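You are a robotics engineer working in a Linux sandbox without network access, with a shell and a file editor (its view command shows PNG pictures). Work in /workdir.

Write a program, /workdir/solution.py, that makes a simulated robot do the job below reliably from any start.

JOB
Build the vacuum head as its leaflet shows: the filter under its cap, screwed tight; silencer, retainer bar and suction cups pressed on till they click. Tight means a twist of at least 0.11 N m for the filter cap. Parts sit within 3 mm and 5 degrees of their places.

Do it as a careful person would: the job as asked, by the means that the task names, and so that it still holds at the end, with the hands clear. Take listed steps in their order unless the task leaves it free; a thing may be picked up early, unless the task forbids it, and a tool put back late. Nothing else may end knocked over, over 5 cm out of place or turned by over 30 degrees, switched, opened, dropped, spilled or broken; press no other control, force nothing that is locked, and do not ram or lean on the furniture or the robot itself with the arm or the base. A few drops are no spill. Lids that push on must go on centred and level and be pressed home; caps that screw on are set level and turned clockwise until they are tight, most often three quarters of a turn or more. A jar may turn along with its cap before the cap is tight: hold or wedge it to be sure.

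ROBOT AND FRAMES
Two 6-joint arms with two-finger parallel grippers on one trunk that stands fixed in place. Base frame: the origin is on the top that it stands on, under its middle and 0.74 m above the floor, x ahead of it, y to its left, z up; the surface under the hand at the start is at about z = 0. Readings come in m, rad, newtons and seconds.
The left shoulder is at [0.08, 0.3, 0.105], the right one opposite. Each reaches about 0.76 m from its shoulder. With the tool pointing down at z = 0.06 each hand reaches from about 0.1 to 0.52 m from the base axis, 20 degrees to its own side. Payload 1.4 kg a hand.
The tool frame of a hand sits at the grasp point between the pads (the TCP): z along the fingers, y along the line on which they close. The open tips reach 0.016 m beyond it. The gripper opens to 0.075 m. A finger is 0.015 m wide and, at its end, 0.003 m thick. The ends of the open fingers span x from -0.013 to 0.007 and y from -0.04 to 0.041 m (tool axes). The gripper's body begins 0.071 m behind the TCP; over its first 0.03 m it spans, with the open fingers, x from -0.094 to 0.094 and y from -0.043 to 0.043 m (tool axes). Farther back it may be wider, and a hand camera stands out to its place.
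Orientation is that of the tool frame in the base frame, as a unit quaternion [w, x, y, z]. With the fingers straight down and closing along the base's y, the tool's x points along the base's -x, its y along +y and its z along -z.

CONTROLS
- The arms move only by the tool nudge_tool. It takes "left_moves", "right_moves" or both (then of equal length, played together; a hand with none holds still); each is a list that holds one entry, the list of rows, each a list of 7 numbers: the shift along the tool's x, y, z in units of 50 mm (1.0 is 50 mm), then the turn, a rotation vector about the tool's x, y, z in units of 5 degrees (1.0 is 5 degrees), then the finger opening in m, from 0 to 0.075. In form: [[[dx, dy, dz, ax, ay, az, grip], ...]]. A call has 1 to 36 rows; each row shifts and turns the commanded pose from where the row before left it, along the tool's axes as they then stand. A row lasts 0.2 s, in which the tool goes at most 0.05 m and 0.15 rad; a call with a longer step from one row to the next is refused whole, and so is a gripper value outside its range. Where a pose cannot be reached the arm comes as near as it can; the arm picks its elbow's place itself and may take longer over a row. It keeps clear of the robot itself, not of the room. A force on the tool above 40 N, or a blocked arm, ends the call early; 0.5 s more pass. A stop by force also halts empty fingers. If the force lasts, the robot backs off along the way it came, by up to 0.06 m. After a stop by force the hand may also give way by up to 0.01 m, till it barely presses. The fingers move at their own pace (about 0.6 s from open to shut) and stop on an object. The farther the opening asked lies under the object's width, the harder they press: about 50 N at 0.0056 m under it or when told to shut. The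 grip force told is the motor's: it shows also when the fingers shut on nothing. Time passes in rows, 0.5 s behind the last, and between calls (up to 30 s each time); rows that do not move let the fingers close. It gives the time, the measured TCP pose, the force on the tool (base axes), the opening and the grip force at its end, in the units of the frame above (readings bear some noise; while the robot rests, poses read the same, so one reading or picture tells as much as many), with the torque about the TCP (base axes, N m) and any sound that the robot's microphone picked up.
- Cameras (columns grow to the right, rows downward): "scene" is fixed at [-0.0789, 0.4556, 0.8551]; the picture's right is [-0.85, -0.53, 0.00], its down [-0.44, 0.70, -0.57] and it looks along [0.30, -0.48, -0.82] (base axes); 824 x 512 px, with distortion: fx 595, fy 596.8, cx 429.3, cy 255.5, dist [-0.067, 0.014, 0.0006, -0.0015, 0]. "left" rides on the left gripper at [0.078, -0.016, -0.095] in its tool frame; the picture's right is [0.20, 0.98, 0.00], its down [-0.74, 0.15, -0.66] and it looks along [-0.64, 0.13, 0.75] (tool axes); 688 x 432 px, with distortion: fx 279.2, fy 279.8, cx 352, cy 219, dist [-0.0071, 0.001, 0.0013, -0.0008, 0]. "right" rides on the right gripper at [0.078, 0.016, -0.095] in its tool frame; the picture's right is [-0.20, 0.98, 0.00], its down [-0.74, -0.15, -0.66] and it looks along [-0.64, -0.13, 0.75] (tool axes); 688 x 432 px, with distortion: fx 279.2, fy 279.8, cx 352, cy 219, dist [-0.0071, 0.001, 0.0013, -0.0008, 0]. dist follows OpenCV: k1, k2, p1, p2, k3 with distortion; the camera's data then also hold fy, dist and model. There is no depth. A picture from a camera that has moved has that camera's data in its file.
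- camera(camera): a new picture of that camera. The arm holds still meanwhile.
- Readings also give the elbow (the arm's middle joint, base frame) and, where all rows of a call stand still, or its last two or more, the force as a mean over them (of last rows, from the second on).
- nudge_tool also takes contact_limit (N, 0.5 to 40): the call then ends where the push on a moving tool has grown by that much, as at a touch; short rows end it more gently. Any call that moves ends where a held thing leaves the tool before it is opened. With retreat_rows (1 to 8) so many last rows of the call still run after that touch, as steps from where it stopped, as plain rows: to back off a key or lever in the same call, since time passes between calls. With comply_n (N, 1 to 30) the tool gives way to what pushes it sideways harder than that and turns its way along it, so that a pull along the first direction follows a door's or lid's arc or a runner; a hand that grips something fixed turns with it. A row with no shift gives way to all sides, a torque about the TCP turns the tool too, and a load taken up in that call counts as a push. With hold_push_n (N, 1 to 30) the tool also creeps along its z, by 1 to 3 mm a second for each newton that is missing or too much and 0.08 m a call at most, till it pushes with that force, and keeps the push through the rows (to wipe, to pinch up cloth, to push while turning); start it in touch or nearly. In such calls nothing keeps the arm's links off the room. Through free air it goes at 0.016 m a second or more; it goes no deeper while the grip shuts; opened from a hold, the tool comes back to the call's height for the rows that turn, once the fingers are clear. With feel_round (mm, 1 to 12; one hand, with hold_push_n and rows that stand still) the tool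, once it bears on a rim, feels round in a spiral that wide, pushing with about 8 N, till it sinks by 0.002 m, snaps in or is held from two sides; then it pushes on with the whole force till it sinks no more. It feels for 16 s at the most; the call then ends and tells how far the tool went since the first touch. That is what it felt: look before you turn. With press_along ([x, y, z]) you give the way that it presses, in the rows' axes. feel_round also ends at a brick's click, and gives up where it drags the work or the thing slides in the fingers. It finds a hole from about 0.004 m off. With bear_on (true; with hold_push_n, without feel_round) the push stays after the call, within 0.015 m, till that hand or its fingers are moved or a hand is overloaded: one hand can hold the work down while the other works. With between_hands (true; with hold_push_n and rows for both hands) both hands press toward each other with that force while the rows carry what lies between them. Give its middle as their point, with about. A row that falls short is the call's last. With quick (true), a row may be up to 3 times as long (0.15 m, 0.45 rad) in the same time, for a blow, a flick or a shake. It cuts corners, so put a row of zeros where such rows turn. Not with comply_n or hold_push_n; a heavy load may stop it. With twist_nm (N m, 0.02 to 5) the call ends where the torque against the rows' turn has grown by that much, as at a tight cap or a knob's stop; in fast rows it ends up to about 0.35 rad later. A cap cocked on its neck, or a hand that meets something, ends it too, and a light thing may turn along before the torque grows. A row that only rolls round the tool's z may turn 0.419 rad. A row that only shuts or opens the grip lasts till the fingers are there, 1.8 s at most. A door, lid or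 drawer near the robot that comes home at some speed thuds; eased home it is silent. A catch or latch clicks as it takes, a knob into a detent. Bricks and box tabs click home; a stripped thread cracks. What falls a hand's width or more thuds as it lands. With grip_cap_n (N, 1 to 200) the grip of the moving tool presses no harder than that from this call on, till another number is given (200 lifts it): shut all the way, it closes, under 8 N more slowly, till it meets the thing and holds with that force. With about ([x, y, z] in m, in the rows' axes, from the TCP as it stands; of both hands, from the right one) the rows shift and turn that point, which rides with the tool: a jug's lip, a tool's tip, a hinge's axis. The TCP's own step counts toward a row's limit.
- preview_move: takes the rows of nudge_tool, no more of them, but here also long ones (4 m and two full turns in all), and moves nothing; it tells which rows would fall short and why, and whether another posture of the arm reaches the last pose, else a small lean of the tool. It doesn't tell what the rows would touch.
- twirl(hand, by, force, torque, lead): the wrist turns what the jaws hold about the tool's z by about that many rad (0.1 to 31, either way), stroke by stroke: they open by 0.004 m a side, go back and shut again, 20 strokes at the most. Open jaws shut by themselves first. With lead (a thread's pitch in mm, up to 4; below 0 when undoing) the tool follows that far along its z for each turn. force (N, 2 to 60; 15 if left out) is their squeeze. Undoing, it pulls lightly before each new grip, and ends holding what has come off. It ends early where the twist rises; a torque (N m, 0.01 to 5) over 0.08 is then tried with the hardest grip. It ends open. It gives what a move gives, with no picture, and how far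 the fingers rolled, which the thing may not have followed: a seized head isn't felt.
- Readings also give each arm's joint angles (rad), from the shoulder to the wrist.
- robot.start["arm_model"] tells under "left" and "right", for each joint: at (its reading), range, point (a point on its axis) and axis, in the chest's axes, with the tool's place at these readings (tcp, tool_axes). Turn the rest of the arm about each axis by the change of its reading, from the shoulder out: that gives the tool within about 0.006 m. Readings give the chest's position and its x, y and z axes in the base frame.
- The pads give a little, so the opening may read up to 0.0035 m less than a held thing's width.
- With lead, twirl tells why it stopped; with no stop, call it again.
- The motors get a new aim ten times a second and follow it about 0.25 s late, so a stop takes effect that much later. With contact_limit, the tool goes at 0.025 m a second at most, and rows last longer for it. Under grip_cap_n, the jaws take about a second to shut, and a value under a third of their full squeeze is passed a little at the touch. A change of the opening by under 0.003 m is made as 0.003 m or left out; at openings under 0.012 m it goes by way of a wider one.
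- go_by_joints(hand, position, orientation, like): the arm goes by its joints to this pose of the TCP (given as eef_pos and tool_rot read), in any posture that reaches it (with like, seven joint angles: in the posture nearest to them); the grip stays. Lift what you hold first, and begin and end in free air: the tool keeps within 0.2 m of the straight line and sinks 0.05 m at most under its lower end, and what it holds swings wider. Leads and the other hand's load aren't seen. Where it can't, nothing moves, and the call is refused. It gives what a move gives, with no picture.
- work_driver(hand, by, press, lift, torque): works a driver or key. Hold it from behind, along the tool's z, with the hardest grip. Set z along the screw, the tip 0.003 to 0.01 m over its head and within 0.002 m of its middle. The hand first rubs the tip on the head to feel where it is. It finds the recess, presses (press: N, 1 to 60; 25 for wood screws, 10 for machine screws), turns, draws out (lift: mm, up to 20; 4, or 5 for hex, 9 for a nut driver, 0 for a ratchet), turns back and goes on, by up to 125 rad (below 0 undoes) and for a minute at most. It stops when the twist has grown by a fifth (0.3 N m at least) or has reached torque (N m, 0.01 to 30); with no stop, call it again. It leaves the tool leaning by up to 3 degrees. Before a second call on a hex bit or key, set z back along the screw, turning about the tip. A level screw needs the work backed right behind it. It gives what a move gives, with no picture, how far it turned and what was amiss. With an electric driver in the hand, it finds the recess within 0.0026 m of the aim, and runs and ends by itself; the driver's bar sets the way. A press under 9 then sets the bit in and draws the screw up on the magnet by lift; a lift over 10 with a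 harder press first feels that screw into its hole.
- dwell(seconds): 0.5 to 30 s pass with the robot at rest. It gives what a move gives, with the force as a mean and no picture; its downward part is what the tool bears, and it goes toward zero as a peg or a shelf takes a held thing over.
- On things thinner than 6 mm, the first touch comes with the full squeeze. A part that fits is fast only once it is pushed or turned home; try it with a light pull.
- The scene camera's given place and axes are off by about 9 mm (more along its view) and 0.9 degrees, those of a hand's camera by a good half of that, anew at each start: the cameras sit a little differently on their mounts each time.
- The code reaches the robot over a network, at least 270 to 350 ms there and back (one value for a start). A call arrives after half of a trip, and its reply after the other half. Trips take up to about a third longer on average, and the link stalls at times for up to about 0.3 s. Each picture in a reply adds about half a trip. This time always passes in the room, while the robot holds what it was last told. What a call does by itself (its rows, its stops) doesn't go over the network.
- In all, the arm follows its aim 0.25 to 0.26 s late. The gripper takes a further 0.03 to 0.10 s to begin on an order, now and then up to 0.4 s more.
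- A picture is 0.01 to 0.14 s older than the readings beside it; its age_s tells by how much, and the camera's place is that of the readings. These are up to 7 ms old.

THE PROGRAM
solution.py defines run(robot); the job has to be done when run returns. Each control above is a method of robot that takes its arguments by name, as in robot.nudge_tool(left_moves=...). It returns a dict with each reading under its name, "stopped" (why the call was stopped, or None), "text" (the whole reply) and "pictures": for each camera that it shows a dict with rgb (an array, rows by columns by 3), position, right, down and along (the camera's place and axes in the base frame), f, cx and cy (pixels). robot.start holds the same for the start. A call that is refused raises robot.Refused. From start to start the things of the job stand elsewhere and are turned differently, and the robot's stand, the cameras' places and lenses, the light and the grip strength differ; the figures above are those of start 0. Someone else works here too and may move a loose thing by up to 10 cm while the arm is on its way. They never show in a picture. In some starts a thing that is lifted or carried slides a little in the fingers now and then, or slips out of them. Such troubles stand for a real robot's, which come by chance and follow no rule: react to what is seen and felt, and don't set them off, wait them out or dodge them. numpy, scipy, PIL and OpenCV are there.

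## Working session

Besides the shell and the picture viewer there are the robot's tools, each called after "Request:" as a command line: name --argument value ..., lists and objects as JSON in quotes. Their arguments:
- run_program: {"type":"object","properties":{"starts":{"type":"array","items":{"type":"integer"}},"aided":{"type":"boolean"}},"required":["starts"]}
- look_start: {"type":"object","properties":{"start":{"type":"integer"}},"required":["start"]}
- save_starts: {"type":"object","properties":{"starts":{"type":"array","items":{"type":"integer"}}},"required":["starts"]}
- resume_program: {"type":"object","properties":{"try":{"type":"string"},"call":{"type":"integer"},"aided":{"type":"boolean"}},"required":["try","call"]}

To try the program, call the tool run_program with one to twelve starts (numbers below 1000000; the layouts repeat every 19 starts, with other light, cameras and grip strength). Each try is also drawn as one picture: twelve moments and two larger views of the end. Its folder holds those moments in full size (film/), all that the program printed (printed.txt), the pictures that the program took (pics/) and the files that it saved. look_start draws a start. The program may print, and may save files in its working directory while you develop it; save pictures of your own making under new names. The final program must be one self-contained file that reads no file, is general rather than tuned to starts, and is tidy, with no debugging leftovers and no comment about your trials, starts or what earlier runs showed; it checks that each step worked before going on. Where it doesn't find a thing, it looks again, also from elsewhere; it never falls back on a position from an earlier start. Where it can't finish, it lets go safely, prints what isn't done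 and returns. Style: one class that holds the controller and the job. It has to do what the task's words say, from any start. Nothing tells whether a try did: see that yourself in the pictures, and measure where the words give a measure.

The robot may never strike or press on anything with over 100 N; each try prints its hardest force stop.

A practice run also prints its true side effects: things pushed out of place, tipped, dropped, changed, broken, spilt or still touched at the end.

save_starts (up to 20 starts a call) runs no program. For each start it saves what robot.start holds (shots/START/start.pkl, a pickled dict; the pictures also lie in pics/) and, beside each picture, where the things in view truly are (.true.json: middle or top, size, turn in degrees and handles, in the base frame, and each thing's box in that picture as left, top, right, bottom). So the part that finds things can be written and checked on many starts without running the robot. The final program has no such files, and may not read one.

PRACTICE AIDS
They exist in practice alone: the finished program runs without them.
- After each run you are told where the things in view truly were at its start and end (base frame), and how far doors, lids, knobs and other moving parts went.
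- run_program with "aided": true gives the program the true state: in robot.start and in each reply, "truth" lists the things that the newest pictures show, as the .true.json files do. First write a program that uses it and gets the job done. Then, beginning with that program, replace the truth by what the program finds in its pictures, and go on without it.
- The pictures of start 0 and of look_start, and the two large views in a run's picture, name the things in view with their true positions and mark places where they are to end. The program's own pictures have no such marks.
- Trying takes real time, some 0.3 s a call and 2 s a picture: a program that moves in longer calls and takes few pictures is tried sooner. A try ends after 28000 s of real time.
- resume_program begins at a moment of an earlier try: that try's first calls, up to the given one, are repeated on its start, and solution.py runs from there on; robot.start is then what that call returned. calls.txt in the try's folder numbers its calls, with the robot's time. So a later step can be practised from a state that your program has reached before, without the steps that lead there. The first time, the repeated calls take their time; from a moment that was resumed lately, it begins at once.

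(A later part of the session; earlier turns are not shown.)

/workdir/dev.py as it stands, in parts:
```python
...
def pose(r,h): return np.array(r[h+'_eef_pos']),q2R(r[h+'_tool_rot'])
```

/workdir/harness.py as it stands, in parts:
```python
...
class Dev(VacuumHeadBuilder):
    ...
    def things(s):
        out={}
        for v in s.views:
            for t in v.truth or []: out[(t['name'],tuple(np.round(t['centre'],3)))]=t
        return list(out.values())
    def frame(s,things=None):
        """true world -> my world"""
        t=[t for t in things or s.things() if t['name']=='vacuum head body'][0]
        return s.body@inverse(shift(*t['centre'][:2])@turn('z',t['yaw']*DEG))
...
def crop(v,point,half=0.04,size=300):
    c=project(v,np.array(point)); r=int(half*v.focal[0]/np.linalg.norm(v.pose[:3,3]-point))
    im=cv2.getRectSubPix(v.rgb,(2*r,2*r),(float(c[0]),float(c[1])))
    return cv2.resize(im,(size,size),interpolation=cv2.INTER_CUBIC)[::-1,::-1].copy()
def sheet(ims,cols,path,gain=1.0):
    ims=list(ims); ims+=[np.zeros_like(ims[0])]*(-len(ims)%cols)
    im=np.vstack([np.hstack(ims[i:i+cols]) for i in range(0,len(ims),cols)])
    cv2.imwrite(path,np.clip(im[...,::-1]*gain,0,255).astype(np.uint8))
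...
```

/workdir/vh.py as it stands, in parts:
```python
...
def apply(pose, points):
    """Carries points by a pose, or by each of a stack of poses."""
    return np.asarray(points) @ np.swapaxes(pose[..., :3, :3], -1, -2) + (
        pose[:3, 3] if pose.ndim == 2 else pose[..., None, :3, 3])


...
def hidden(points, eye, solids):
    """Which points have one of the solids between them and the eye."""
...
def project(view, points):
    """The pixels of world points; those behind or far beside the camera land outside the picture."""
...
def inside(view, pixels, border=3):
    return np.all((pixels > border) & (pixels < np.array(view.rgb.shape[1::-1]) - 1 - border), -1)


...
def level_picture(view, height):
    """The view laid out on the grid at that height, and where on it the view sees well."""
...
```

```bash
cd /workdir; cat src/p_plan.py src/q_align.py src/r_carry.py
```

```text
    # ------------------------------------------------------------ choosing grasps

    def grasp_scores(self, hand, part, pose, rise, room, grasps=None):
        """Rates the tool at each (turn, grasp) of a part with this pose, which is also raised by rise.

        Gives the tool poses and their scores, which are minus infinity where the hand does not reach or
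        does not fit with its fingers open by room.
        """
        grasps = grasps or part.kind.grasps
        tools = pose @ part.kind.turns[:, None] @ grasps.poses
        stations = np.array([tools, tools @ shift(z=-STAND_OFF), shift(z=rise) @ tools])
        slack, gaps = np.full(tools.shape[:2], -1.0), np.full(tools.shape[:2], -1.0)
        likely = (np.abs(tools[..., 2, 1]) < 0.2) & (tools[..., 2, 2] < -0.2)
        likely[likely] = arm_joints(hand, stations[:, likely])[1].min(0) > -0.12
        if likely.any():
            slack[likely] = self.slack(hand, stations[:, likely]).min(0)
        bench = self.obstacles([part])
        for width in np.unique(grasps.widths):
            chosen = (slack > 0.015) & (grasps.widths == width)
            for station in stations[:2]:
                if chosen.any():
                    found = self.clearance(hand, station[chosen], width + room, bench)
                    gaps[chosen] = np.where(gaps[chosen] < 0, found, np.minimum(gaps[chosen], found))
                    chosen &= gaps > 0.001
        scores = (np.minimum(gaps, 0.006) / 0.004 + np.minimum(slack, 0.15) / 0.15 + grasps.overlaps / 0.01
                  + 1.5 * -tools[..., 2, 2] - 3 * np.abs(tools[..., 2, 1]))
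        return tools, np.where(gaps > 0.001, scores, -np.inf)

    def seating_scores(self, hand, part, step, grasps=None):
        return self.grasp_scores(hand, part, self.body @ step.seat, step.entry + 3 * HOVER, RELEASE_ROOM, grasps)

    def present_grasp(self, part):
        return Record(poses=inverse(part.pose)[None], overlaps=np.zeros(1),
                      widths=np.array([max(self.opening(part.hand), part.width)]))

    def pairings(self, kind, giver, grasps, giving, taking):
        """Tries random pairs of grasps for a handover, given the scores of the giver's and the taker's grasps.

        Gives the indices of the giver's and the taker's grasp, the taker's pose on the part and the pair's score.
        """
        if not (np.isfinite(giving).any() and np.isfinite(taking).any()):
            return np.zeros(0, int), np.zeros(0, int), np.zeros((0, 4, 4)), np.zeros(0)
        first, second = (self.random.choice(np.flatnonzero(np.isfinite(scores)), 4000) for scores in (giving, taking))
        poses = kind.turns[self.random.integers(len(kind.turns), size=4000)] @ kind.grasps.poses[second]
        relative = inverse(grasps.poses)[first] @ poses
        widths = np.rint(np.c_[grasps.widths[first], kind.grasps.widths[second] + PICK_ROOM] / MM).astype(int)
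        scores = np.full(len(poses), -np.inf)
        for pair in np.unique(widths, axis=0):
            chosen = np.flatnonzero((widths == pair).all(1) & (relative[:, 2, 2] < 0.4))
            shapes = hand_shape(giver, pair[0]), hand_shape(OTHER[giver], pair[1])
            for chunk in np.array_split(chosen, len(chosen) // 200 + 1):
                fingers, bodies = hand_gaps(*shapes, relative[chunk])
                scores[chunk] = np.where((fingers > 0.003) & (bodies > 0.015), taking[second[chunk]]
                                         + np.minimum(fingers, 0.008) / 0.004 + np.minimum(bodies, 0.04) / 0.04, -np.inf)
        order = np.argsort(-scores)[:np.isfinite(scores).sum()]
        return first[order], second[order], poses[order], scores[order]

    def grasp_worths(self, part, step):
        """Yields, for no, one and two handovers, how well each grasp of each hand leads to the seat."""
        kind = part.kind
        worth = {hand: self.seating_scores(hand, part, step)[1].max(0) for hand in SIDE}
        yield worth
        for _ in range(2):
            passed = {hand: worth[hand].copy() for hand in SIDE}
            for hand, _ in product(SIDE, range(2)):
                first, _, _, scores = self.pairings(kind, hand, kind.grasps, kind.grasps.widths, worth[OTHER[hand]])
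                np.maximum.at(passed[hand], first, scores - 5)
            worth = passed
            yield worth

    def choose_pick(self, parts, worths):
        """The best (part, hand, tool pose on the part, width) to begin with, or None."""
        picks = [(part, hand, self.grasp_scores(hand, part, part.pose, 0.03, PICK_ROOM)[1] - part.misses)
                 for part, hand in product(parts, SIDE)]
        for worth in worths:
            part, hand, scores = max(picks, key=lambda pick: (pick[2] + worth[pick[1]]).max())
            scores = scores + worth[hand] + self.random.uniform(0, 0.4 * part.misses, scores.shape)
            if np.isfinite(scores.max()):
                k, grasp = np.unravel_index(scores.argmax(), scores.shape)
                return part, hand, part.kind.turns[k] @ part.kind.grasps.poses[grasp], part.kind.grasps.widths[grasp]
        return None

    def handover_choices(self, part, step):
        """Yields ways to hand a part over: the giver's pose, the taker's pose on the part and the width there."""
        giver, taker, count = part.hand, OTHER[part.hand], 6000
        places = shift(*self.random.uniform([0.18, -0.12, 0.11], [0.36, 0.12, 0.22], (count, 3)).T)
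        places[:, :3, :3] = Rotation.random(count, self.random).as_matrix()
        bench = self.obstacles()
        places = places[self.slack(giver, places) > 0.1]
        places = places[self.clearance(giver, places, self.opening(giver), bench, self.load_balls(giver)) > 0.025]
        for worth in self.grasp_worths(part, step):
            _, grasps, poses, _ = self.pairings(part.kind, giver, self.present_grasp(part), np.zeros(1), worth[taker])
            for grasp, pose in zip(grasps[:40], poses):
                width = part.kind.grasps.widths[grasp]
                tools = np.array([places @ part.pose @ pose @ shift(z=-back) for back in (0, STAND_OFF)])
                slack = self.slack(taker, tools).min(0)
                for k in np.argsort(-np.minimum(slack, 0.3) + places[:, 2, 3])[:4]:
                    links = [link_balls(hand, arm_joints(hand, tool)[0])
                             for hand, tool in ((giver, places[k]), (taker, tools[0, k]))]
                    if (slack[k] > 0.1 and ball_gap(*links) > 0.03
                            and self.clearance(taker, tools[:, k], width + PICK_ROOM, bench).min() > 0.02):
                        yield places[k], pose, width
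                        break
    # ------------------------------------------------------------ lining up

    def anchored_view(self, hand):
        """A new picture whose camera pose is taken from the body; notices if the body has been moved."""
        view = self.photograph(hand)
        fit = fit_outline([self.shaded(view, None)], BODY_OUTLINE, self.body, [0.0015] * 3 + [0.005] * 3, (5, 3, 2, 2))
        view.anchored = fit.quality > 0.6 and fit.count > 30
        if view.anchored:
            view.fix = inverse(view.tool) @ self.body @ inverse(fit.pose) @ view.tool
            self.locate(view)
        elif fit.count > 60:
            fit = self.track_body(view)
            if fit.quality < 0.65:
                fit = self.search_body(self.shaded(view, None))
            require(fit.quality > 0.4, "the body is no longer there")
            if fit.quality > 0.65 and row_size(self.body, level(fit.pose, 0.0), 0.003) > 1:
                self.body_places.append(level(fit.pose, 0.0))
                require(False, "the body has been moved")
        return view

    def watch(self, hand, point, target, across):
        """Takes a hand to where its camera sees the point, as nearly along the direction across as may be."""
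        sights = [self.mount[hand][:3, 3] + distance * unit(np.array(way)) for distance in (0.13, 0.17, 0.22, 0.28)
                  for way in ((-0.3, 0.13 * SIDE[hand], 1), (-0.6, 0.13 * SIDE[hand], 1))]
        poses = np.array([hand_pose(point, heading * DEG, pitch * DEG) @ shift(*-sight)
                          for heading, pitch, sight in product(range(0, 360, 15), (-10, 5, 20, 35, 50), sights)])
        poses = poses[self.slack(hand, poses) > 0.04]
        if len(poses):
            poses = poses[self.clearance(hand, poses, self.opening(hand), self.obstacles(),
                                         other=self.other_balls(hand)) > 0.022]
        other = OTHER[hand]
        hands = [placed(self.tool(other), solid) for solid in hand_shape(other, round(self.opening(other) / MM)).solids]
        solids = self.shaded(Record(hands=hands), target).blockers
        spots = point + corners([-0.005, 0.005], [-0.005, 0.005], [0, 0.006])
        scores = [np.abs(unit(eye - point) @ across) - 5 * np.linalg.norm(eye - point)
                  - 2 * hidden(spots, eye, solids).mean() for eye in (poses @ self.mount[hand])[:, :3, 3]]
        return any(self.travel(hand, poses[k]) for k in np.argsort(scores)[::-1][:4])

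    def fit_held(self, part, views, wobble):
        """Finds how a part lies in the fingers; the first view is that of the hand that holds it."""
        tool, shaded = views[0].tool, [self.shaded(view, part) for view in views]
        spread = [0.003, 0.0006, 0.003, 0.01, 0.06, 0.01]
        fit = fit_part(shaded, part.kind, tool @ part.pose, tool, spread, wobble)
        if fit.quality < 0.7:
            slips = [tool @ shift(x, 0, z) @ turn("y", angle * DEG) @ part.pose
                     for x, z, angle in product((-0.005, 0, 0.005), (-0.004, 0, 0.006), (-20, 0, 20))]
            fits = [fit_part(shaded, part.kind, pose, tool, spread, wobble, (8, 5, 3, 2)) for pose in slips]
            rival = max(fits, key=lambda other: other.quality * other.count)
            if rival.quality * rival.count > 1.15 * fit.quality * fit.count:
                fit = fit_part(shaded, part.kind, rival.pose, tool, spread, wobble)
        if fit.quality > 0.4:
            part.pose = inverse(tool) @ fit.pose
        return fit.quality > 0.4

    def line_up(self, part, goal, view):
        """Brings a held part to a pose over the body, coming from above, till a picture shows it there."""
        hand = part.hand
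        for _ in range(4):
            now = view.tool @ part.pose
            wanted = shift(*goal[:3, 3] - now[:3, 3]) @ righted(now, UP)
            if not part.kind.round:
                wanted = min(goal @ part.kind.turns, key=lambda pose: -pose[:3, 0] @ now[:3, 0])
            miss = apply(wanted, part.kind.balls[:, :3]) - apply(now, part.kind.balls[:, :3])
            if np.linalg.norm(miss[:, :2], axis=1).max() < 0.0005 and abs(miss[:, 2].mean()) < 0.003:
                break
            tool = wanted @ inverse(now) @ self.tool(hand)
            self.follow(hand, [shift(z=0.005) @ tool], 0.01, rest=0, ending=self.swing_in(hand, shift(z=0.005) @ tool)
                        + list(self.as_read(hand, shift(z=np.array([0.0025, 0, 0])) @ tool)))
            view = self.anchored_view(hand)
        return view

    # ------------------------------------------------------------ picking and carrying

    def go(self, hand, goal):
        """Travels to a pose, with the other hand out of the way if need be, and checks the load."""
        other = OTHER[hand]
        arrived = self.travel(hand, goal)
        if not arrived and not self.reading["stopped"] and not self.held[other] and self.park(other):
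            arrived = self.travel(hand, goal)
        self.check_hold(hand)
        require(arrived, "the way is blocked")

    def check_hold(self, hand):
        part = self.held[hand]
        if part and self.reading["stopped"]:
            self.set_grip(hand, 0.0)
        if part and self.opening(hand) < 0.004:
            self.held[hand] = None
            self.forget(part)
            require(False, "it slipped out of the fingers")

    def forget(self, part):
        self.parts = [other for other in self.parts if other is not part]

    def close_on(self, hand, part, grasp, width):
        """Shuts the fingers and takes the part over if they stop on it."""
        self.set_grip(hand, 0.0, part.kind.squeeze)
        if not 0.45 * width < self.opening(hand) < width + 0.006:
            return False
        part.hand, part.pose, part.width = hand, inverse(grasp), width
        self.held[hand] = part
        return True

    def back_off(self, hand, opening):
        """Opens the fingers and draws them back along their length."""
        self.set_grip(hand, opening)
        self.held[hand] = None
        self.slide(hand, self.tool(hand) @ shift(z=-STAND_OFF), rest=0)

    def pick(self, part, hand, grasp, width):
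        self.park(OTHER[hand])
        self.set_grip(hand, width + PICK_ROOM)
        part.misses += 1
        self.go(hand, part.pose @ grasp @ shift(z=-STAND_OFF))
        fit = fit_part([self.shaded(self.photograph(hand), part)], part.kind, part.pose, np.eye(4),
                       [0.003, 0.003, 0.001, 0.02, 0.02, 0.05], 0.0001)
        if fit.quality < 0.4:
            self.forget(part)
            require(False, "it is no longer there")
        part.pose = fit.pose
        self.slide(hand, part.pose @ grasp @ shift(z=-0.02), 0.02, rest=0)
        blocked = self.slide(hand, part.pose @ grasp, 0.006, contact_limit=8)
        if blocked or not self.close_on(hand, part, grasp, width):
            self.back_off(hand, width + PICK_ROOM)
            self.forget(part)
            require(False, "the fingers did not get hold of it")
        self.slide(hand, shift(z=0.03) @ self.tool(hand), 0.01)
        self.check_hold(hand)

    def hand_over(self, part, step):
        giver, taker = part.hand, OTHER[part.hand]
        self.park(taker)
        for _, (place, grasp, width) in zip(range(4), self.handover_choices(part, step)):
            self.go(giver, place)
            self.set_grip(taker, width + PICK_ROOM)
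            if self.travel(taker, self.part_pose(part) @ grasp @ shift(z=-STAND_OFF)):
                break
        else:
            require(False, "there is no way to hand it over")
        views, expected = [self.photograph(giver), self.photograph(taker)], self.part_pose(part)
        self.check_hold(giver)
        require(self.fit_held(part, views, 0.0007), "it does not show in the fingers")
        pose = views[0].tool @ part.pose
        fit = fit_part([self.shaded(views[1], part)], part.kind, pose, pose, [0.0012] * 3 + [0.01] * 3, 0.0001)
        pose = fit.pose if fit.quality > 0.4 else pose
        require(np.linalg.norm((pose @ grasp - expected @ grasp)[:3, 3]) < 0.006, "it has slid in the fingers")
        self.slide(taker, pose @ grasp @ shift(z=-0.02), 0.02, rest=0)
        blocked = self.slide(taker, pose @ grasp, 0.006, contact_limit=6)
        if blocked or not self.close_on(taker, part, grasp, width):
            self.back_off(taker, width + PICK_ROOM)
            require(False, "the other hand did not get hold of it")
        self.back_off(giver, self.opening(giver) + PICK_ROOM)
        self.check_hold(taker)

    def set_down(self, part):
        """Lowers a held part onto a free spot of the table, in as steady an attitude as it can, and lets go."""
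        hand, bench, count = part.hand, self.obstacles(), 3000
        spots = np.c_[self.random.uniform([0.14, -0.42], [0.4, 0.42], (count, 2)), np.full(count, 0.004)]
        points = np.c_[spots, np.zeros(count)][:, None]
        room = np.minimum(solid_gap(points, bench.solids[1:]), ball_gap(points, bench.balls)) - part.kind.radius
        tools = (shift(*spots.T) @ turn("z", self.random.uniform(-np.pi, np.pi, count))
                 @ turn("y", np.pi + self.random.uniform(-0.5, 0.5, count)))
        load = move_balls(tools, self.load_balls(hand))
        lowest = np.minimum((load[..., 2] - load[..., 3]).min(1), tools[:, 2, 3] - FINGERTIP - 0.003)
        tools = shift(z=-lowest) @ tools
        upright = np.abs((tools @ part.pose)[:, 2, 2])
        scores = np.minimum(room, 0.05) / 0.03 - np.minimum(np.arccos(upright), np.arcsin(upright) + 0.1)
        scores[self.slack(hand, np.array([tools, shift(z=0.05) @ tools])).min(0) < 0.03] = -np.inf
        for k in np.argsort(-scores)[:40]:
            if (np.isfinite(scores[k]) and self.clearance(hand, tools[[k]], part.width + PICK_ROOM, bench)[0] > 0.002
                    and self.travel(hand, shift(z=0.05) @ tools[k])):
                self.slide(hand, tools[k], 0.006, contact_limit=4)
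                self.back_off(hand, self.opening(hand) + PICK_ROOM)
                self.forget(part)
                return
        self.check_hold(hand)

    def fetch(self, step):
        """Gets a part for the step into a hand that can seat it; gives the part and the tool's pose at the seat."""
        for _ in range(5):
            part = self.held["left"] or self.held["right"]
            if not part:
                parts = self.loose_parts(step.kind)
                choice = self.choose_pick(parts, self.grasp_worths(parts[0], step))
                require(choice, "no hand can get at it")
                self.pick(*choice)
                continue
            tools, scores = self.seating_scores(part.hand, part, step, self.present_grasp(part))
            if np.isfinite(scores.max()):
                return part, tools[scores.argmax(), 0]
            self.hand_over(part, step)
        require(False, "no hand can bring it to its place")
```

```bash
cd /workdir; cat src/s_job.py harness.py tr.py dev.py solution.py
```

```text
    # ------------------------------------------------------------ seating

    def insert(self, part, step, tool):
        """Lowers a held part onto its mate till it rests there."""
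        hand, watcher = part.hand, OTHER[part.hand]
        self.park(watcher)
        self.go(hand, shift(z=step.entry + 3 * HOVER) @ tool)
        view = self.anchored_view(hand)
        self.set_grip(watcher, FULL_OPENING)
        watching = self.watch(watcher, self.part_pose(part)[:3, 3], part, self.tool(hand)[:3, 1])
        for attempt in range(5):
            views = [view] + [self.anchored_view(watcher)] * watching
            self.check_hold(hand)
            require(self.fit_held(part, views, 0.0002), "it does not show in the fingers")
            aside = 0.0006 * attempt * np.array([np.cos(2.4 * attempt), np.sin(2.4 * attempt)])
            view = self.line_up(part, shift(*aside, step.entry + HOVER) @ self.body @ step.seat, view)
            start = self.tool(hand)
            way_down = (inverse(self.body @ step.seat) @ view.tool @ part.pose)[2, 3] - step.rest
            if self.lower(hand, way_down) or step.entry - step.rest < HOVER:
                return
            self.slide(hand, start, 0.005)
            view = self.anchored_view(hand)
        require(False, "it does not go into its place")

    def lower(self, hand, depth):
        """Lowers the hand in short stages; tells whether it got down without being held up."""
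        start, felt, unloaded = self.tool(hand), self.felt_tool(hand)[2, 3], self.force(hand)[2]
        for stage in np.linspace(0, depth, int(depth / 0.005) + 2)[1:]:
            self.slide(hand, shift(z=-stage) @ start, 0.002, rest=2)
            left = depth - (felt - self.felt_tool(hand)[2, 3])
            if left > 0.003 and (left - depth + stage > 0.003 or self.force(hand)[2] > unloaded + 6):
                return False
        return True

    def push(self, part):
        """Pushes a held part straight down, harder and harder, till it snaps home; tells whether it did."""
        hand, snaps = part.hand, self.snaps
        self.set_grip(hand, 0.0, part.kind.press_squeeze)
        start = self.command[hand]
        joints = arm_joints(hand, start)[0]
        nudged = arm_frames(hand, joints + 1e-5 * np.eye(6))[-1]
        lever = (nudged @ part.pose - start @ part.pose)[:, 2, 3] / 1e-5
        for force in range(6, 50, 4):
            target = arm_frames(hand, joints - force * lever / JOINT_STIFFNESS)[-1]
            stopped = self.send(hand, np.array([*between(self.command[hand], target, 2), target, target]))
            if stopped or self.snaps > snaps or self.force(hand)[2] > 30:
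                break
        self.send(hand, between(self.command[hand], start, 8))
        return self.snaps > snaps

    def regrip(self, part):
        """Takes a fresh hold, from above, of a part that rests on its mate."""
        pose, grasps = self.part_pose(part), part.kind.grasps
        choices = [(hand, *self.grasp_scores(hand, part, pose, 0.0, RELEASE_ROOM)) for hand in SIDE]
        choices = [(hand, tools, scores - 3 * tools[..., 2, 2] + self.random.uniform(0, 0.3, scores.shape))
                   for hand, tools, scores in choices]
        hand, tools, scores = max(choices, key=lambda choice: choice[2].max())
        require(np.isfinite(scores.max()), "no hand can take hold of it")
        best = np.unravel_index(scores.argmax(), scores.shape)
        tool, width = tools[best], grasps.widths[best[1]]
        self.park(OTHER[hand])
        self.set_grip(hand, width + RELEASE_ROOM)
        self.go(hand, tool @ shift(z=-STAND_OFF))
        error = shift(*(self.tool(hand) - self.anchored_view(hand).tool)[:3, 3])
        blocked = self.slide(hand, error @ tool, 0.006, contact_limit=6)
        if blocked or not self.close_on(hand, part, inverse(pose) @ tool, width):
            self.back_off(hand, width + RELEASE_ROOM)
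            require(False, "the fingers did not get hold of it")

    def let_go(self, part, pose):
        """Leaves a held part at this pose on the body."""
        self.back_off(part.hand, max(self.opening(part.hand), part.width) + RELEASE_ROOM)
        part.hand, part.mounted, part.pose = None, True, pose

    def screw_on(self, cap):
        """Turns the cap clockwise, stroke by stroke, till it resists; tells whether it did."""
        collar, width = self.body @ shift(*COLLAR, 0.098), 2 * CAP.radius + PICK_ROOM
        strokes = []
        for hand, tilt in product(SIDE, range(-30, 31, 10)):
            tools = (collar @ turn("z", np.arange(720, 0, -5) * DEG) @ hand_pose((0, 0, 0), 0.0, tilt * DEG)
                     @ shift(0.001, 0, -0.003))
            stations = np.array([tools, tools @ shift(z=-STAND_OFF)])
            free = self.slack(hand, stations).min(0) > 0.02
            if free.any():
                free[free] = self.clearance(hand, tools[free], width, self.obstacles([cap])) > 0.006
            runs = np.flatnonzero(np.diff(np.r_[0, free, 0])).reshape(-1, 2)
            strokes += [(min(end - first, 36) - abs(tilt) / 5, hand, tools[first:end][:42]) for first, end in runs]
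        require(strokes, "no hand can turn it")
        _, hand, stroke = max(strokes, key=lambda choice: choice[0])
        self.park(OTHER[hand])
        self.set_grip(hand, width)
        self.go(hand, stroke[0] @ shift(z=-STAND_OFF))
        stroke = shift(*(self.tool(hand) - self.anchored_view(hand).tool)[:3, 3]) @ stroke
        self.slide(hand, stroke[0], 0.006)
        turned, resisted = 0.0, 0
        while resisted < 2 and turned < 5:
            self.set_grip(hand, 0.0, CAP.squeeze)
            if not CAP.radius < self.opening(hand) < 2 * CAP.radius + 0.004:
                break
            stopped = self.follow(hand, stroke, 0.016, twist_nm=0.17)
            reached = np.linalg.norm(stroke - self.tool(hand), axis=(1, 2)).argmin()
            resisted = resisted + 1 if stopped else 0
            turned += reached / 72
            self.set_grip(hand, width)
            stroke = shift(z=-0.001 * reached / 72) @ stroke
            self.follow(hand, stroke[reached::-1], 0.022)
        self.back_off(hand, width)
        return resisted >= 2

    def seat_offset(self, part, step):
        """How far above its seat pictures show a part that stands straight there; None if they don't."""
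        seat = self.body @ step.seat
        hands = sorted(SIDE, key=lambda hand: np.linalg.norm(self.tool(hand)[:3, 3] - seat[:3, 3]))
        views = [self.shaded(self.anchored_view(hand), part) for hand in hands
                 if np.linalg.norm(self.tool(hand)[:3, 3] - seat[:3, 3]) < 0.25]
        fits = [fit_part(views, part.kind, shift(z=rise) @ seat, seat, [0.0007, 0.0007, 0.003, 0.02, 0.02, 0.01], 0.0002,
                         (5, 4, 3, 2, 2)) for rise in np.arange(0, step.entry, 0.005)]
        fit = max(fits, key=lambda fit: fit.quality)
        if fit.quality < 0.45 or angle_between(fit.pose[:3, 2], UP) > 6 * DEG:
            return None
        return fit.pose[2, 3] - seat[2, 3]

    def mount_part(self, step):
        part, tool = self.fetch(step)
        self.insert(part, step, tool)
        snapped = step.snaps and self.push(part)
        self.let_go(part, shift(z=step.rest * (not snapped)) @ step.seat)
        offset = self.seat_offset(part, step)
        require(offset is not None, "it is not in its place")
        if step.snaps and not snapped:
            self.regrip(part)
            snapped = self.push(part)
            self.let_go(part, shift(z=step.rest * (not snapped)) @ step.seat)
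            self.seat_offset(part, step)
        if step.kind is CAP:
            require(self.screw_on(part), "it did not get tight")
            self.seat_offset(part, step)
        part.pose = step.seat
"""dev subclass with dump / load and truth access"""
import sys; sys.path.insert(0,'/workdir')
from dev import *
from vh import *
import vh
class Dev(VacuumHeadBuilder):
    def photograph(s,hand):
        v=super().photograph(hand); v.truth=getattr(s.robot,'truth',None); v.call=s.robot.calls
        s.shots=getattr(s,'shots',[]); s.shots.append(v)
        return v
    def dump(s,name):
        d={k:v for k,v in vars(s).items() if k!='robot'}; d['calls']=s.robot.calls
        d['reading']={k:v for k,v in s.reading.items() if k!='pictures'}
        f=open(name+'.pkl','wb'); _P(f).dump(d); f.close()
    @classmethod
    def load(cls,robot,path):
        d=_U(open('/workdir/runs/'+path+'.pkl','rb')).load()
        if robot is None: robot=Record(start=d['reading'],calls=0)
        b=cls(robot); robot.calls=d.pop('calls'); vars(b).update(d)
        for v in b.views: v.rgb=v.rgb if v.rgb.dtype==np.uint8 else np.rint(v.rgb).astype(np.uint8)
        if hasattr(robot,'r'): b.shots=[]
        return b
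    def things(s):
        out={}
        for v in s.views:
            for t in v.truth or []: out[(t['name'],tuple(np.round(t['centre'],3)))]=t
        return list(out.values())
    def frame(s,things=None):
        """true world -> my world"""
        t=[t for t in things or s.things() if t['name']=='vacuum head body'][0]
        return s.body@inverse(shift(*t['centre'][:2])@turn('z',t['yaw']*DEG))
    def from_truth(s):
        F=s.frame(); s.parts=[]; s.boards=[]; s.cloth=[]
        for t in s.things():
            T=F@shift(*t['centre'])@turn('z',t.get('yaw',0)*DEG); n=t['name']
            if n in KINDS:
                k=KINDS[n]; P=T@turn('x',t['tilt']*DEG)@shift(z=-k.length/2)
                if k.round:
                    vs=[v for v in s.views if inside(v,project(v,T[:3,3]),12) and not hidden(T[None,:3,3],v.pose[:3,3],v.blockers)[0] and np.linalg.norm(v.pose[:3,3]-T[:3,3])<0.33]
                    st=[P] if t['tilt'] in(0,180) else [T@turn('z',a*DEG)@turn('x',t['tilt']*DEG)@shift(z=-k.length/2) for a in range(0,360,15)]
                    P=max((fit_outline(vs[:6],k.outline,p,[.004]*3+[.1,.1,.001],(8,6,4,3,2,2)) for p in st),key=lambda f:f.quality).pose
                    P=axis_pose(P[:3,3],P[:3,2])
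                s.parts.append(Record(kind=k,pose=P,hand=None,mounted=False))
            elif 'board' in n: s.boards.append(Record(kind=STEM_BOARD if 'stem' in n else CUP_BOARD,pose=level(T,0)))
            elif 'shirt' in n: s.cloth.append(placed(shift(*T[:2,3]),hull(corners([-.13,.13],[-.095,.095],[0,.025]))))
KINDS={'cup stem':STEM,'air filter':FILTER,'suction cup':CUP,'filter cap':CAP,'silencer':SILENCER,'retainer bar':BAR}
import copyreg
class _P(pickle.Pickler):
    def persistent_id(s,o):
        if isinstance(o,Record):
            for n in ('STEM','FILTER','CUP','CAP','SILENCER','BAR','STEM_BOARD','CUP_BOARD'):
                if o is getattr(vh,n): return n
class _U(pickle.Unpickler):
    def persistent_load(s,n): return getattr(vh,n)
def crop(v,point,half=0.04,size=300):
    c=project(v,np.array(point)); r=int(half*v.focal[0]/np.linalg.norm(v.pose[:3,3]-point))
    im=cv2.getRectSubPix(v.rgb,(2*r,2*r),(float(c[0]),float(c[1])))
    return cv2.resize(im,(size,size),interpolation=cv2.INTER_CUBIC)[::-1,::-1].copy()
def sheet(ims,cols,path,gain=1.0):
    ims=list(ims); ims+=[np.zeros_like(ims[0])]*(-len(ims)%cols)
    im=np.vstack([np.hstack(ims[i:i+cols]) for i in range(0,len(ims),cols)])
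    cv2.imwrite(path,np.clip(im[...,::-1]*gain,0,255).astype(np.uint8))
def overlay(v,outline,pose,im=None,reach=2):
    im=v.rgb.copy() if im is None else im
    pts,px,ac,sl,lk=visible_outline(v,outline,pose)
    if len(px):
        off,cl=find_edges(v,px,ac,lk,reach)
        for p,o,c in zip(px,off,cl): cv2.circle(im,tuple(np.rint(p).astype(int)),1,(0,255,0) if c>0 and abs(o)<1.2 else (255,0,0),-1)
    return im
"""dev tracing subclass"""
from exp import *
import functools, time
def fmt(x):
    if isinstance(x,Record): return getattr(getattr(x,'kind',x),'name','R')
    if isinstance(x,np.ndarray): return 'T%s'%(x[:3,3]*1000).round().astype(int) if x.shape==(4,4) else 'A%s'%(x.shape,)
    if isinstance(x,float): return '%.4f'%x
    if isinstance(x,tuple): return '('+','.join(fmt(y) for y in x)+')'
    if isinstance(x,list): return 'L%d'%len(x)
    return str(x)[:60]
class Traced(Dev):
    depth=0
    def log(s,*a): say('  '*s.depth+' '.join(str(x) for x in a))
    def take_reply(s,r):
        h=[l for l in r['text'].splitlines() if l.startswith('heard')]
        if h or r['stopped']: s.log('#%d'%s.robot.calls,'!!',h,r['stopped'])
        return super().take_reply(r)
    def true_rel(s,part):
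        T=s.robot.truth
        if not T: return ''
        bt=[t for t in T if t['name']=='vacuum head body']
        if not bt: return ''
        B=inverse(shift(*bt[0]['centre'][:2])@turn('z',bt[0]['yaw']*DEG)); me=apply(inverse(s.body),middle_of(part.kind,s.part_pose(part)))
        c=[(apply(B,t['centre']),t) for t in T if t['name']==NAME[part.kind.name]]
        if not c: return ''
        p,t=min(c,key=lambda c:np.linalg.norm(c[0]-me)); return 'true %s tilt %s'%((p*1000).round(1),t['tilt'])
    def fit_held(s,part,views,wobble):
        old=part.pose; ok=super().fit_held(part,views,wobble); m=lambda P:middle_of(part.kind,P)
        s.log('held',len(views),[getattr(v,'anchored','-') for v in views],'d',((m(part.pose)-m(old))*1000).round(1),'ang %.1f'%np.degrees(angle_between(old[:3,2],part.pose[:3,2])),LAST[-1],'at',(m(inverse(s.body)@views[0].tool@part.pose)*1000).round(1),s.true_rel(part)); return ok
    def line_up(s,part,goal,view):
        c=s.robot.calls; v=super().line_up(part,goal,view); P=inverse(s.body)@v.tool@part.pose
        s.log('lined',(s.robot.calls-c)//2,v.anchored,'miss',((v.tool@part.pose-goal)[:3,3]*1000).round(1),'at',(middle_of(part.kind,P)*1000).round(1),s.true_rel(part)); return v
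    def seat_offset(s,part,step):
        o=super().seat_offset(part,step); s.log('seat offset',fmt(o),'q',LAST[-int(np.ceil(step.entry/0.005)):],s.true_rel(part)); return o
    def close_on(s,hand,part,grasp,width):
        e=inverse(s.tool(hand))@s.felt_tool(hand); ok=super().close_on(hand,part,grasp,width)
        s.log('close',hand,ok,'w %.1f of %.1f'%(s.opening(hand)*1000,width*1000),'N',s.reading[hand+'_gripper_force'],'err',(e[:3,3]*1000).round(1),'tilt %.0f'%np.degrees(angle_between(grasp[:3,2],-UP)),'h %.0f'%(grasp[2,3]*1000),LAST[-1]); return ok
    def send(s,hand,targets,grips=None,**k):
        r=super().send(hand,targets,grips,**k)
        if s.verbose: s.log('#%d'%s.robot.calls,'lag',((s.felt_tool(hand)-s.tool(hand))[:3,3]*1000).round(1),'z %.1f'%(s.felt_tool(hand)[2,3]*1000),'F',s.force(hand).round(1),'Tz',s.reading[hand+'_ft_torque'][2],'w',s.opening(hand))
        return r
    verbose=0
LAST=['']
_fp=vh.fit_part
def _fit_part(*a,**k):
    f=_fp(*a,**k); LAST.append('q%.2f/%d'%(f.quality,f.count)); del LAST[:-30]; return f
vh.fit_part=_fit_part
def traced(name,verbose=0):
    def f(s,*a,**k):
        s.log('#%d t%.0f cpu%.0f'%(s.robot.calls,s.reading['time'],time.process_time()),name,*[fmt(x) for x in a]); s.depth+=1; s.verbose+=verbose
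        try:
            r=getattr(super(Traced,s),name)(*a,**k)
            if r is not None and r is not True: s.log('->',fmt(r))
            return r
        except RuntimeError as e: s.log('SETBACK',e); raise
        finally: s.depth-=1; s.verbose-=verbose
    setattr(Traced,name,f)
for n in ('mount_part','pick','hand_over','insert','regrip','set_down','watch'): traced(n)
for n in ('lower','push','screw_on'): traced(n,1)
class Aided(Traced):
    def loose_parts(s,kind):
        return [p for p in s.parts if p.kind is kind and not p.mounted and not p.hand]
def session(robot,src,f,name='s',cls=Aided):
    robot=Log(robot); b=cls.load(robot,src)
    if not b.parts: b.from_truth(); b.leaflets=np.array([[-0.85,0,0.53,0.85*0.47]])
    for p in b.parts: p.misses=getattr(p,'misses',0)
    try: f(b)
    except Exception: say(traceback.format_exc())
    say('calls',robot.calls); b.dump(name); robot.save()
"""development helpers: logging wrapper around robot"""
import numpy as np, pickle, time, os, sys, traceback
from kin import *
np.set_printoptions(precision=4,suppress=True,linewidth=200)
_out=open('out.txt','a') if os.getcwd().startswith('/workdir/runs') else None
def say(*a): print(*a,file=_out,flush=True)
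class Log:
    def __init__(s,robot,calls=0):
        s.r=robot; s.log=[('start',{},s.strip(robot.start))]; s.start=robot.start; s.Refused=robot.Refused; s.last=dict(robot.start); s.calls=calls; s.truth=robot.start.get('truth')
    def strip(s,r):
        r=dict(r); r['pictures']={}
        return r
    def __getattr__(s,name):
        f=getattr(s.r,name)
        def call(**k):
            s.calls+=1
            r=f(**k); s.log.append((name,k,s.strip(r)))
            if 'left_eef_pos' in r: s.last=r
            if r.get('truth'): s.truth=r['truth']
            return r
        return call
    def save(s): pickle.dump(s.log,open('log.pkl','wb'))
def pose(r,h): return np.array(r[h+'_eef_pos']),q2R(r[h+'_tool_rot'])
import sys; sys.path.insert(0,'/workdir')
from tr import *
def run(robot):
    robot=Log(robot); b=Dev(robot); b.scene=robot.start['pictures']['scene']; b.start_truth=robot.start.get('truth')
    try: say('survey',b.survey(),len(b.views),len(b.sightings),'t',b.reading['time'],'cpu',time.process_time())
    except Exception: say(traceback.format_exc())
    b.shots=[]; b.dump('survey'); say('calls',robot.calls)
```

```bash
cd /workdir; cat survey.txt | cut -c1-220 | head -120; cat t14.py t18.py; ls runs/022_start95
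```

```text
== 0 [-0.0789  0.4556  0.8551] 595.0
  filter (166,-107,17 y59 t0) | board (240,-220,10 y-90 t0) | stem (156,168,27 y-162 t0) (264,373,27 y-146 t0) (209,141,27 y53 t0) | cap (321,-252,22 y-3 t73) | bar (275,260,20 y-90 t0) | silencer (354,-190,10 y-161 t90)
== 1 [ 0.022  -0.3276  0.9056] 557.3
  filter (336,-70,25 y27 t0) | board (287,-169,10 y-90 t0) | stem (291,451,8 y-12 t90) (411,381,8 y68 t96) (376,229,27 y-148 t0) (284,260,35 y-145 t0) | cap (351,-124,25 y-163 t90) | bar (325,310,20 y-90 t0) | silencer (
== 2 [-0.0826  0.399   0.8287] 662.0
  filter (288,-142,25 y60 t0) | board (282,-225,10 y-85 t0) | stem (260,119,8 y-3 t96) (200,156,27 y12 t0) (307,162,35 y63 t0) (344,363,27 y179 t0) | cap (270,-219,25 y-151 t90) | bar (335,254,20 y-90 t0) | silencer (348
== 3 [-0.3121 -0.4252  0.6234] 662.0
  filter (209,-156,25 y-80 t0) | stem (328,248,27 y167 t0) (309,476,27 y147 t0) (337,327,8 y115 t96) (242,264,35 y-29 t0) | cap (354,-198,17 y26 t90) | bar (250,355,20 y-89 t0) | silencer (346,-86,10 y20 t90) | board (21
== 4 [-0.1658 -0.439   0.7628] 587.4
  filter (356,-335,17 y-51 t0) | board (290,-220,10 y-90 t0) | stem (366,278,27 y-96 t0) (257,298,37 y90 t0) (257,250,37 y90 t0) (257,202,37 y90 t0) | cap (341,-197,25 y160 t90) | bar (320,274,20 y-90 t0) | silencer (305
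== 5 [-0.0881 -0.4629  0.7318] 544.8
  filter (280,-31,25 y-116 t0) | stem (329,478,27 y21 t0) (216,241,27 y99 t0) (326,240,27 y88 t0) (323,389,25 y91 t58) | cap (353,-253,16 y-66 t90) | bar (345,364,20 y-99 t0) | silencer (279,-275,10 y84 t90) | board (309
== 6 [-0.0784  0.6497  1.1667] 662.0
  filter (346,-159,25 y90 t0) | board (290,-220,10 y-90 t0) | stem (326,379,27 y101 t0) (283,297,35 y16 t0) (371,257,27 y165 t0) | cap (260,-259,24 y90 t90) | bar (325,260,20 y-90 t0) | silencer (322,-81,10 y-38 t90) | b
== 7 [-0.1853  0.4224  0.7555] 591.8
  filter (256,-201,17 y20 t0) | board (290,-320,10 y-90 t0) | stem (365,104,27 y26 t0) (210,56,27 y-76 t0) (280,173,35 y-50 t0) | cap (395,-331,21 y10 t180) | bar (314,167,20 y-86 t0) | silencer (347,-262,18 y-176 t90) |
== 8 [-0.049  -0.0478  0.9806] 588.4
  filter (283,-87,9 y180 t90) | board (290,-220,10 y-90 t0) | stem (382,366,27 y13 t0) (347,169,27 y148 t0) (368,214,27 y-77 t0) (283,183,35 y-12 t0) | cap (391,-232,21 y-14 t180) | bar (336,264,20 y-110 t0) | silencer (
== 9 [-0.1628  0.5857  1.1998] 662.0
  filter (371,-107,17 y161 t0) | board (290,-220,10 y-90 t0) | stem (354,282,27 y-141 t0) (303,376,27 y-2 t0) (357,236,27 y-68 t0) (335,353,35 y25 t0) | cap (387,-250,16 y-80 t90) | bar (314,254,20 y-88 t0) | silencer (3
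== 10 [-0.1886  0.7125  1.1209] 662.0
  filter (378,-321,17 y113 t0) | board (290,-220,10 y-90 t0) | stem (198,167,27 y-159 t0) (327,345,20 y56 t66) (351,137,8 y-126 t96) (295,397,8 y-12 t96) | cap (418,-245,17 y-16 t90) | bar (320,258,20 y-96 t0) | silencer
== 11 [ 0.0747 -0.0535  1.0215] 662.0
  filter (255,-205,25 y-26 t0) | board (290,-170,10 y-90 t0) | stem (305,336,26 y-104 t57) (358,206,27 y84 t0) (261,288,37 y85 t0) (318,214,35 y117 t0) | cap (322,-170,29 y90 t0) | bar (327,305,20 y-97 t0) | silencer (34
== 12 [-0.1415  0.4079  0.7965] 662.0
  filter (276,-297,25 y90 t0) | board (240,-320,10 y-90 t0) | stem (243,176,37 y57 t0) (171,50,8 y139 t96) | cap (335,-334,16 y13 t90) | bar (310,161,20 y-126 t0) | silencer (345,-244,10 y-13 t90) | board (279,181,13 y-1
== 13 [-0.0669  0.7672  1.0606] 662.0
  filter (280,-291,25 y74 t0) | board (240,-270,10 y-90 t0) | stem (182,97,27 y93 t0) (293,259,27 y-42 t0) (270,317,35 y29 t0) | cap (149,-161,17 y86 t90) | bar (244,223,20 y-99 t0) | silencer (309,-385,10 y30 t90) | boa
== 14 [-0.1003  0.7523  1.0106] 662.0
  filter (375,-405,17 y145 t0) | board (290,-320,10 y-90 t0) | stem (380,188,27 y30 t0) (325,253,35 y-146 t0) (274,269,27 y-7 t0) | cap (270,-375,25 y55 t90) | bar (337,154,20 y-93 t0) | silencer (399,-188,10 y-159 t90) 
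== 15 [-0.3074 -0.4698  0.6177] 662.0
  filter (250,-65,25 y-163 t0) | stem (293,245,27 y-165 t0) (303,466,27 y-93 t0) (221,253,27 y71 t0) | cap (236,-146,25 y-177 t90) | bar (275,360,20 y-90 t0) | silencer (272,-184,32 y90 t0) | board (240,360,13 y-90 t0) |
== 16 [-0.5553 -0.8583  1.224 ] 662.0
  filter (379,-262,17 y-11 t0) | board (290,-220,10 y-90 t0) | stem (377,297,27 y-72 t0) (295,358,35 y-3 t0) (372,189,27 y-149 t0) (247,153,27 y-149 t0) | cap (304,-211,25 y133 t90) | bar (325,260,20 y-90 t0) | silencer 
== 17 [-0.174  -0.7239  1.0457] 662.0
  filter (272,-308,25 y98 t0) | board (290,-220,10 y-90 t0) | stem (260,378,27 y-75 t0) (377,144,27 y40 t0) (318,142,27 y-58 t0) (319,369,27 y-67 t0) | cap (388,-327,17 y-75 t90) | bar (325,260,20 y-90 t0) | silencer (38
== 18 [-0.0023  0.5069  0.8376] 618.8
  filter (202,-97,9 y0 t90) | stem (276,306,27 y-84 t0) (192,164,35 y-145 t0) (143,111,8 y177 t96) | cap (411,-195,17 y-2 t90) | bar (225,260,20 y-90 t0) | silencer (203,-197,18 y-162 t90) | board (190,260,13 y-90 t0) | 
from harness import *
b=Dev.load(None,sys.argv[1]); vs=b.shots[eval('slice(%s)'%sys.argv[2])] if len(sys.argv)>2 else b.shots
ims=[]
for v in vs:
    im=cv2.resize(v.rgb[::-1,::-1],None,fx=0.72,fy=0.72,interpolation=cv2.INTER_AREA); cv2.putText(im,'%d %s'%(v.call,v.hand),(5,15),0,0.5,(255,0,0)); ims.append(im)
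sheet(ims,3,'tmp/m.png',1.3)
from harness import *
b=Dev.load(None,sys.argv[1]); P=apply(b.body,np.array(eval(sys.argv[2]))*MM)
sheet([crop(v,P,float(sys.argv[3]) if len(sys.argv)>3 else 0.05,300) for v in b.shots],5,'tmp/m.png',1.3)
calls.txt
film
film.png
out.txt
pics
printed.txt
solution.py
survey.pkl
```

View /workdir/start0/pics/000_scene.png

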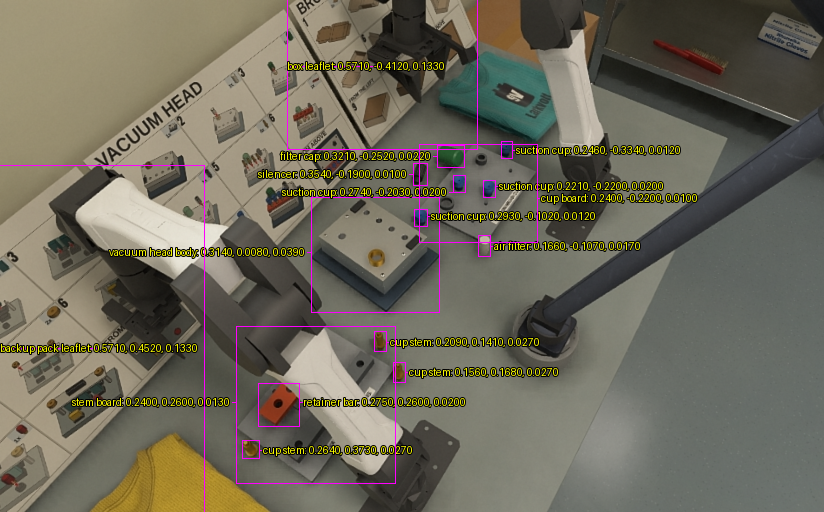

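```bash
cd /workdir; cat > sv.py <<'E'
from harness import *
def path(k): s=95+k; return '%s_start%d/survey'%('022' if s<=100 else '023' if s<=107 else '024',s)
def load(k): return Dev.load(None,path(k))
def mosaic(b,h=0.004,views=None):
    st=[]
    for v in views or b.views:
        rgb,seen=level_picture(v,h); rgb[~seen]=np.nan; st.append(rgb)
    import warnings; warnings.simplefilter('ignore')
    return np.nan_to_num(np.nanmedian(st,0)),np.isfinite(np.array(st)[...,0]).sum(0)
def top(im): return im[::-1,::-1]
E
cat > t20.py <<'E'
from sv import *
ims=[]
for k in eval(sys.argv[1]):
    b=load(k); m,c=mosaic(b); im=top(m).astype(np.uint8).copy(); cv2.putText(im,str(k),(5,15),0,0.5,(255,0,0)); ims.append(im)
sheet(ims,3,'tmp/m.png',1.2)
E
time python3 t20.py "range(0,12)"
```

```text
real	1m1.014s
user	1m43.007s
sys	0m4.540s
```

View /workdir/tmp/m.png

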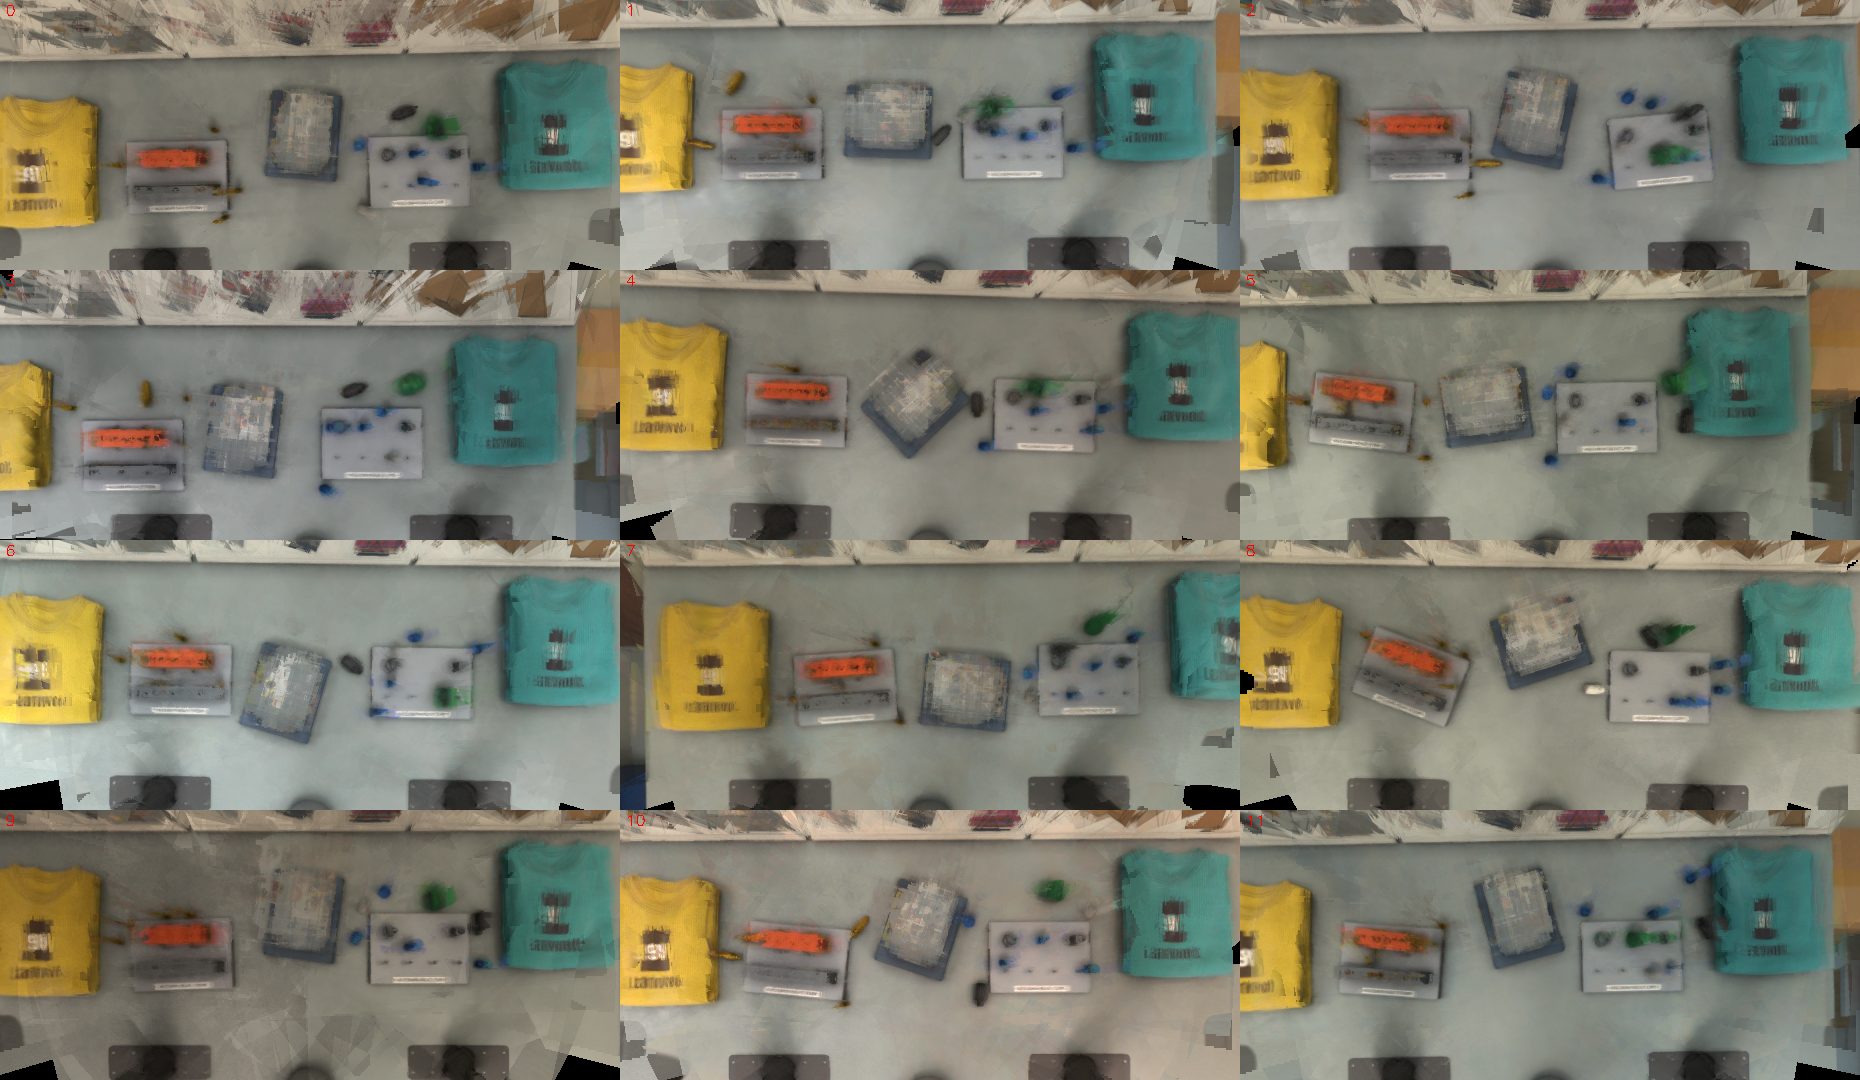

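```bash
cd /workdir; cat > t21.py <<'E'
from sv import *
ims=[]
for k in eval(sys.argv[2]):
    b=load(k); F=b.frame()
    for t in b.things():
        if t['name']==sys.argv[1]:
            P=apply(F,np.array(t['centre']))
            vs=[v for v in b.views if inside(v,project(v,P),12) and not hidden(P[None],v.pose[:3,3],v.blockers)[0]]
            vs.sort(key=lambda v:np.linalg.norm(v.pose[:3,3]-P))
            row=[crop(v,P,0.04,150) for v in vs[:12]]; row+=[row[0]*0]*(12-len(row))
            cv2.putText(row[0],'%d n%d'%(k,len(vs)),(5,15),0,0.5,(255,0,0)); ims+=row
            print(k,len(vs),[int(1000*np.linalg.norm(v.pose[:3,3]-P)) for v in vs])
sheet(ims,12,'tmp/m.png',1.2)
E
export OMP_NUM_THREADS=1 OPENBLAS_NUM_THREADS=1; time python3 t21.py "air filter" "[0,1,2,3,4,5,8,10,14]"
```

```text
0 12 [275, 279, 284, 300, 304, 340, 355, 370, 372, 375, 460, 473]
1 15 [240, 254, 265, 288, 291, 292, 297, 298, 302, 320, 333, 343, 346, 370, 375]
2 18 [218, 265, 273, 275, 275, 312, 313, 316, 326, 328, 332, 364, 383, 386, 396, 448, 452, 583]
3 12 [259, 303, 323, 330, 373, 393, 411, 421, 459, 464, 490, 493]
4 13 [256, 259, 260, 261, 301, 444, 464, 468, 530, 553, 564, 584, 597]
5 17 [171, 231, 244, 246, 256, 264, 268, 269, 283, 292, 299, 309, 318, 341, 357, 362, 365]
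8 17 [198, 234, 248, 261, 267, 279, 284, 303, 304, 326, 338, 358, 370, 386, 411, 494, 536]
10 15 [272, 275, 277, 287, 324, 339, 448, 454, 464, 472, 495, 517, 561, 566, 566]
14 10 [275, 288, 291, 306, 331, 470, 519, 544, 558, 639]
real	0m1.361s
user	0m0.923s
sys	0m0.341s
```

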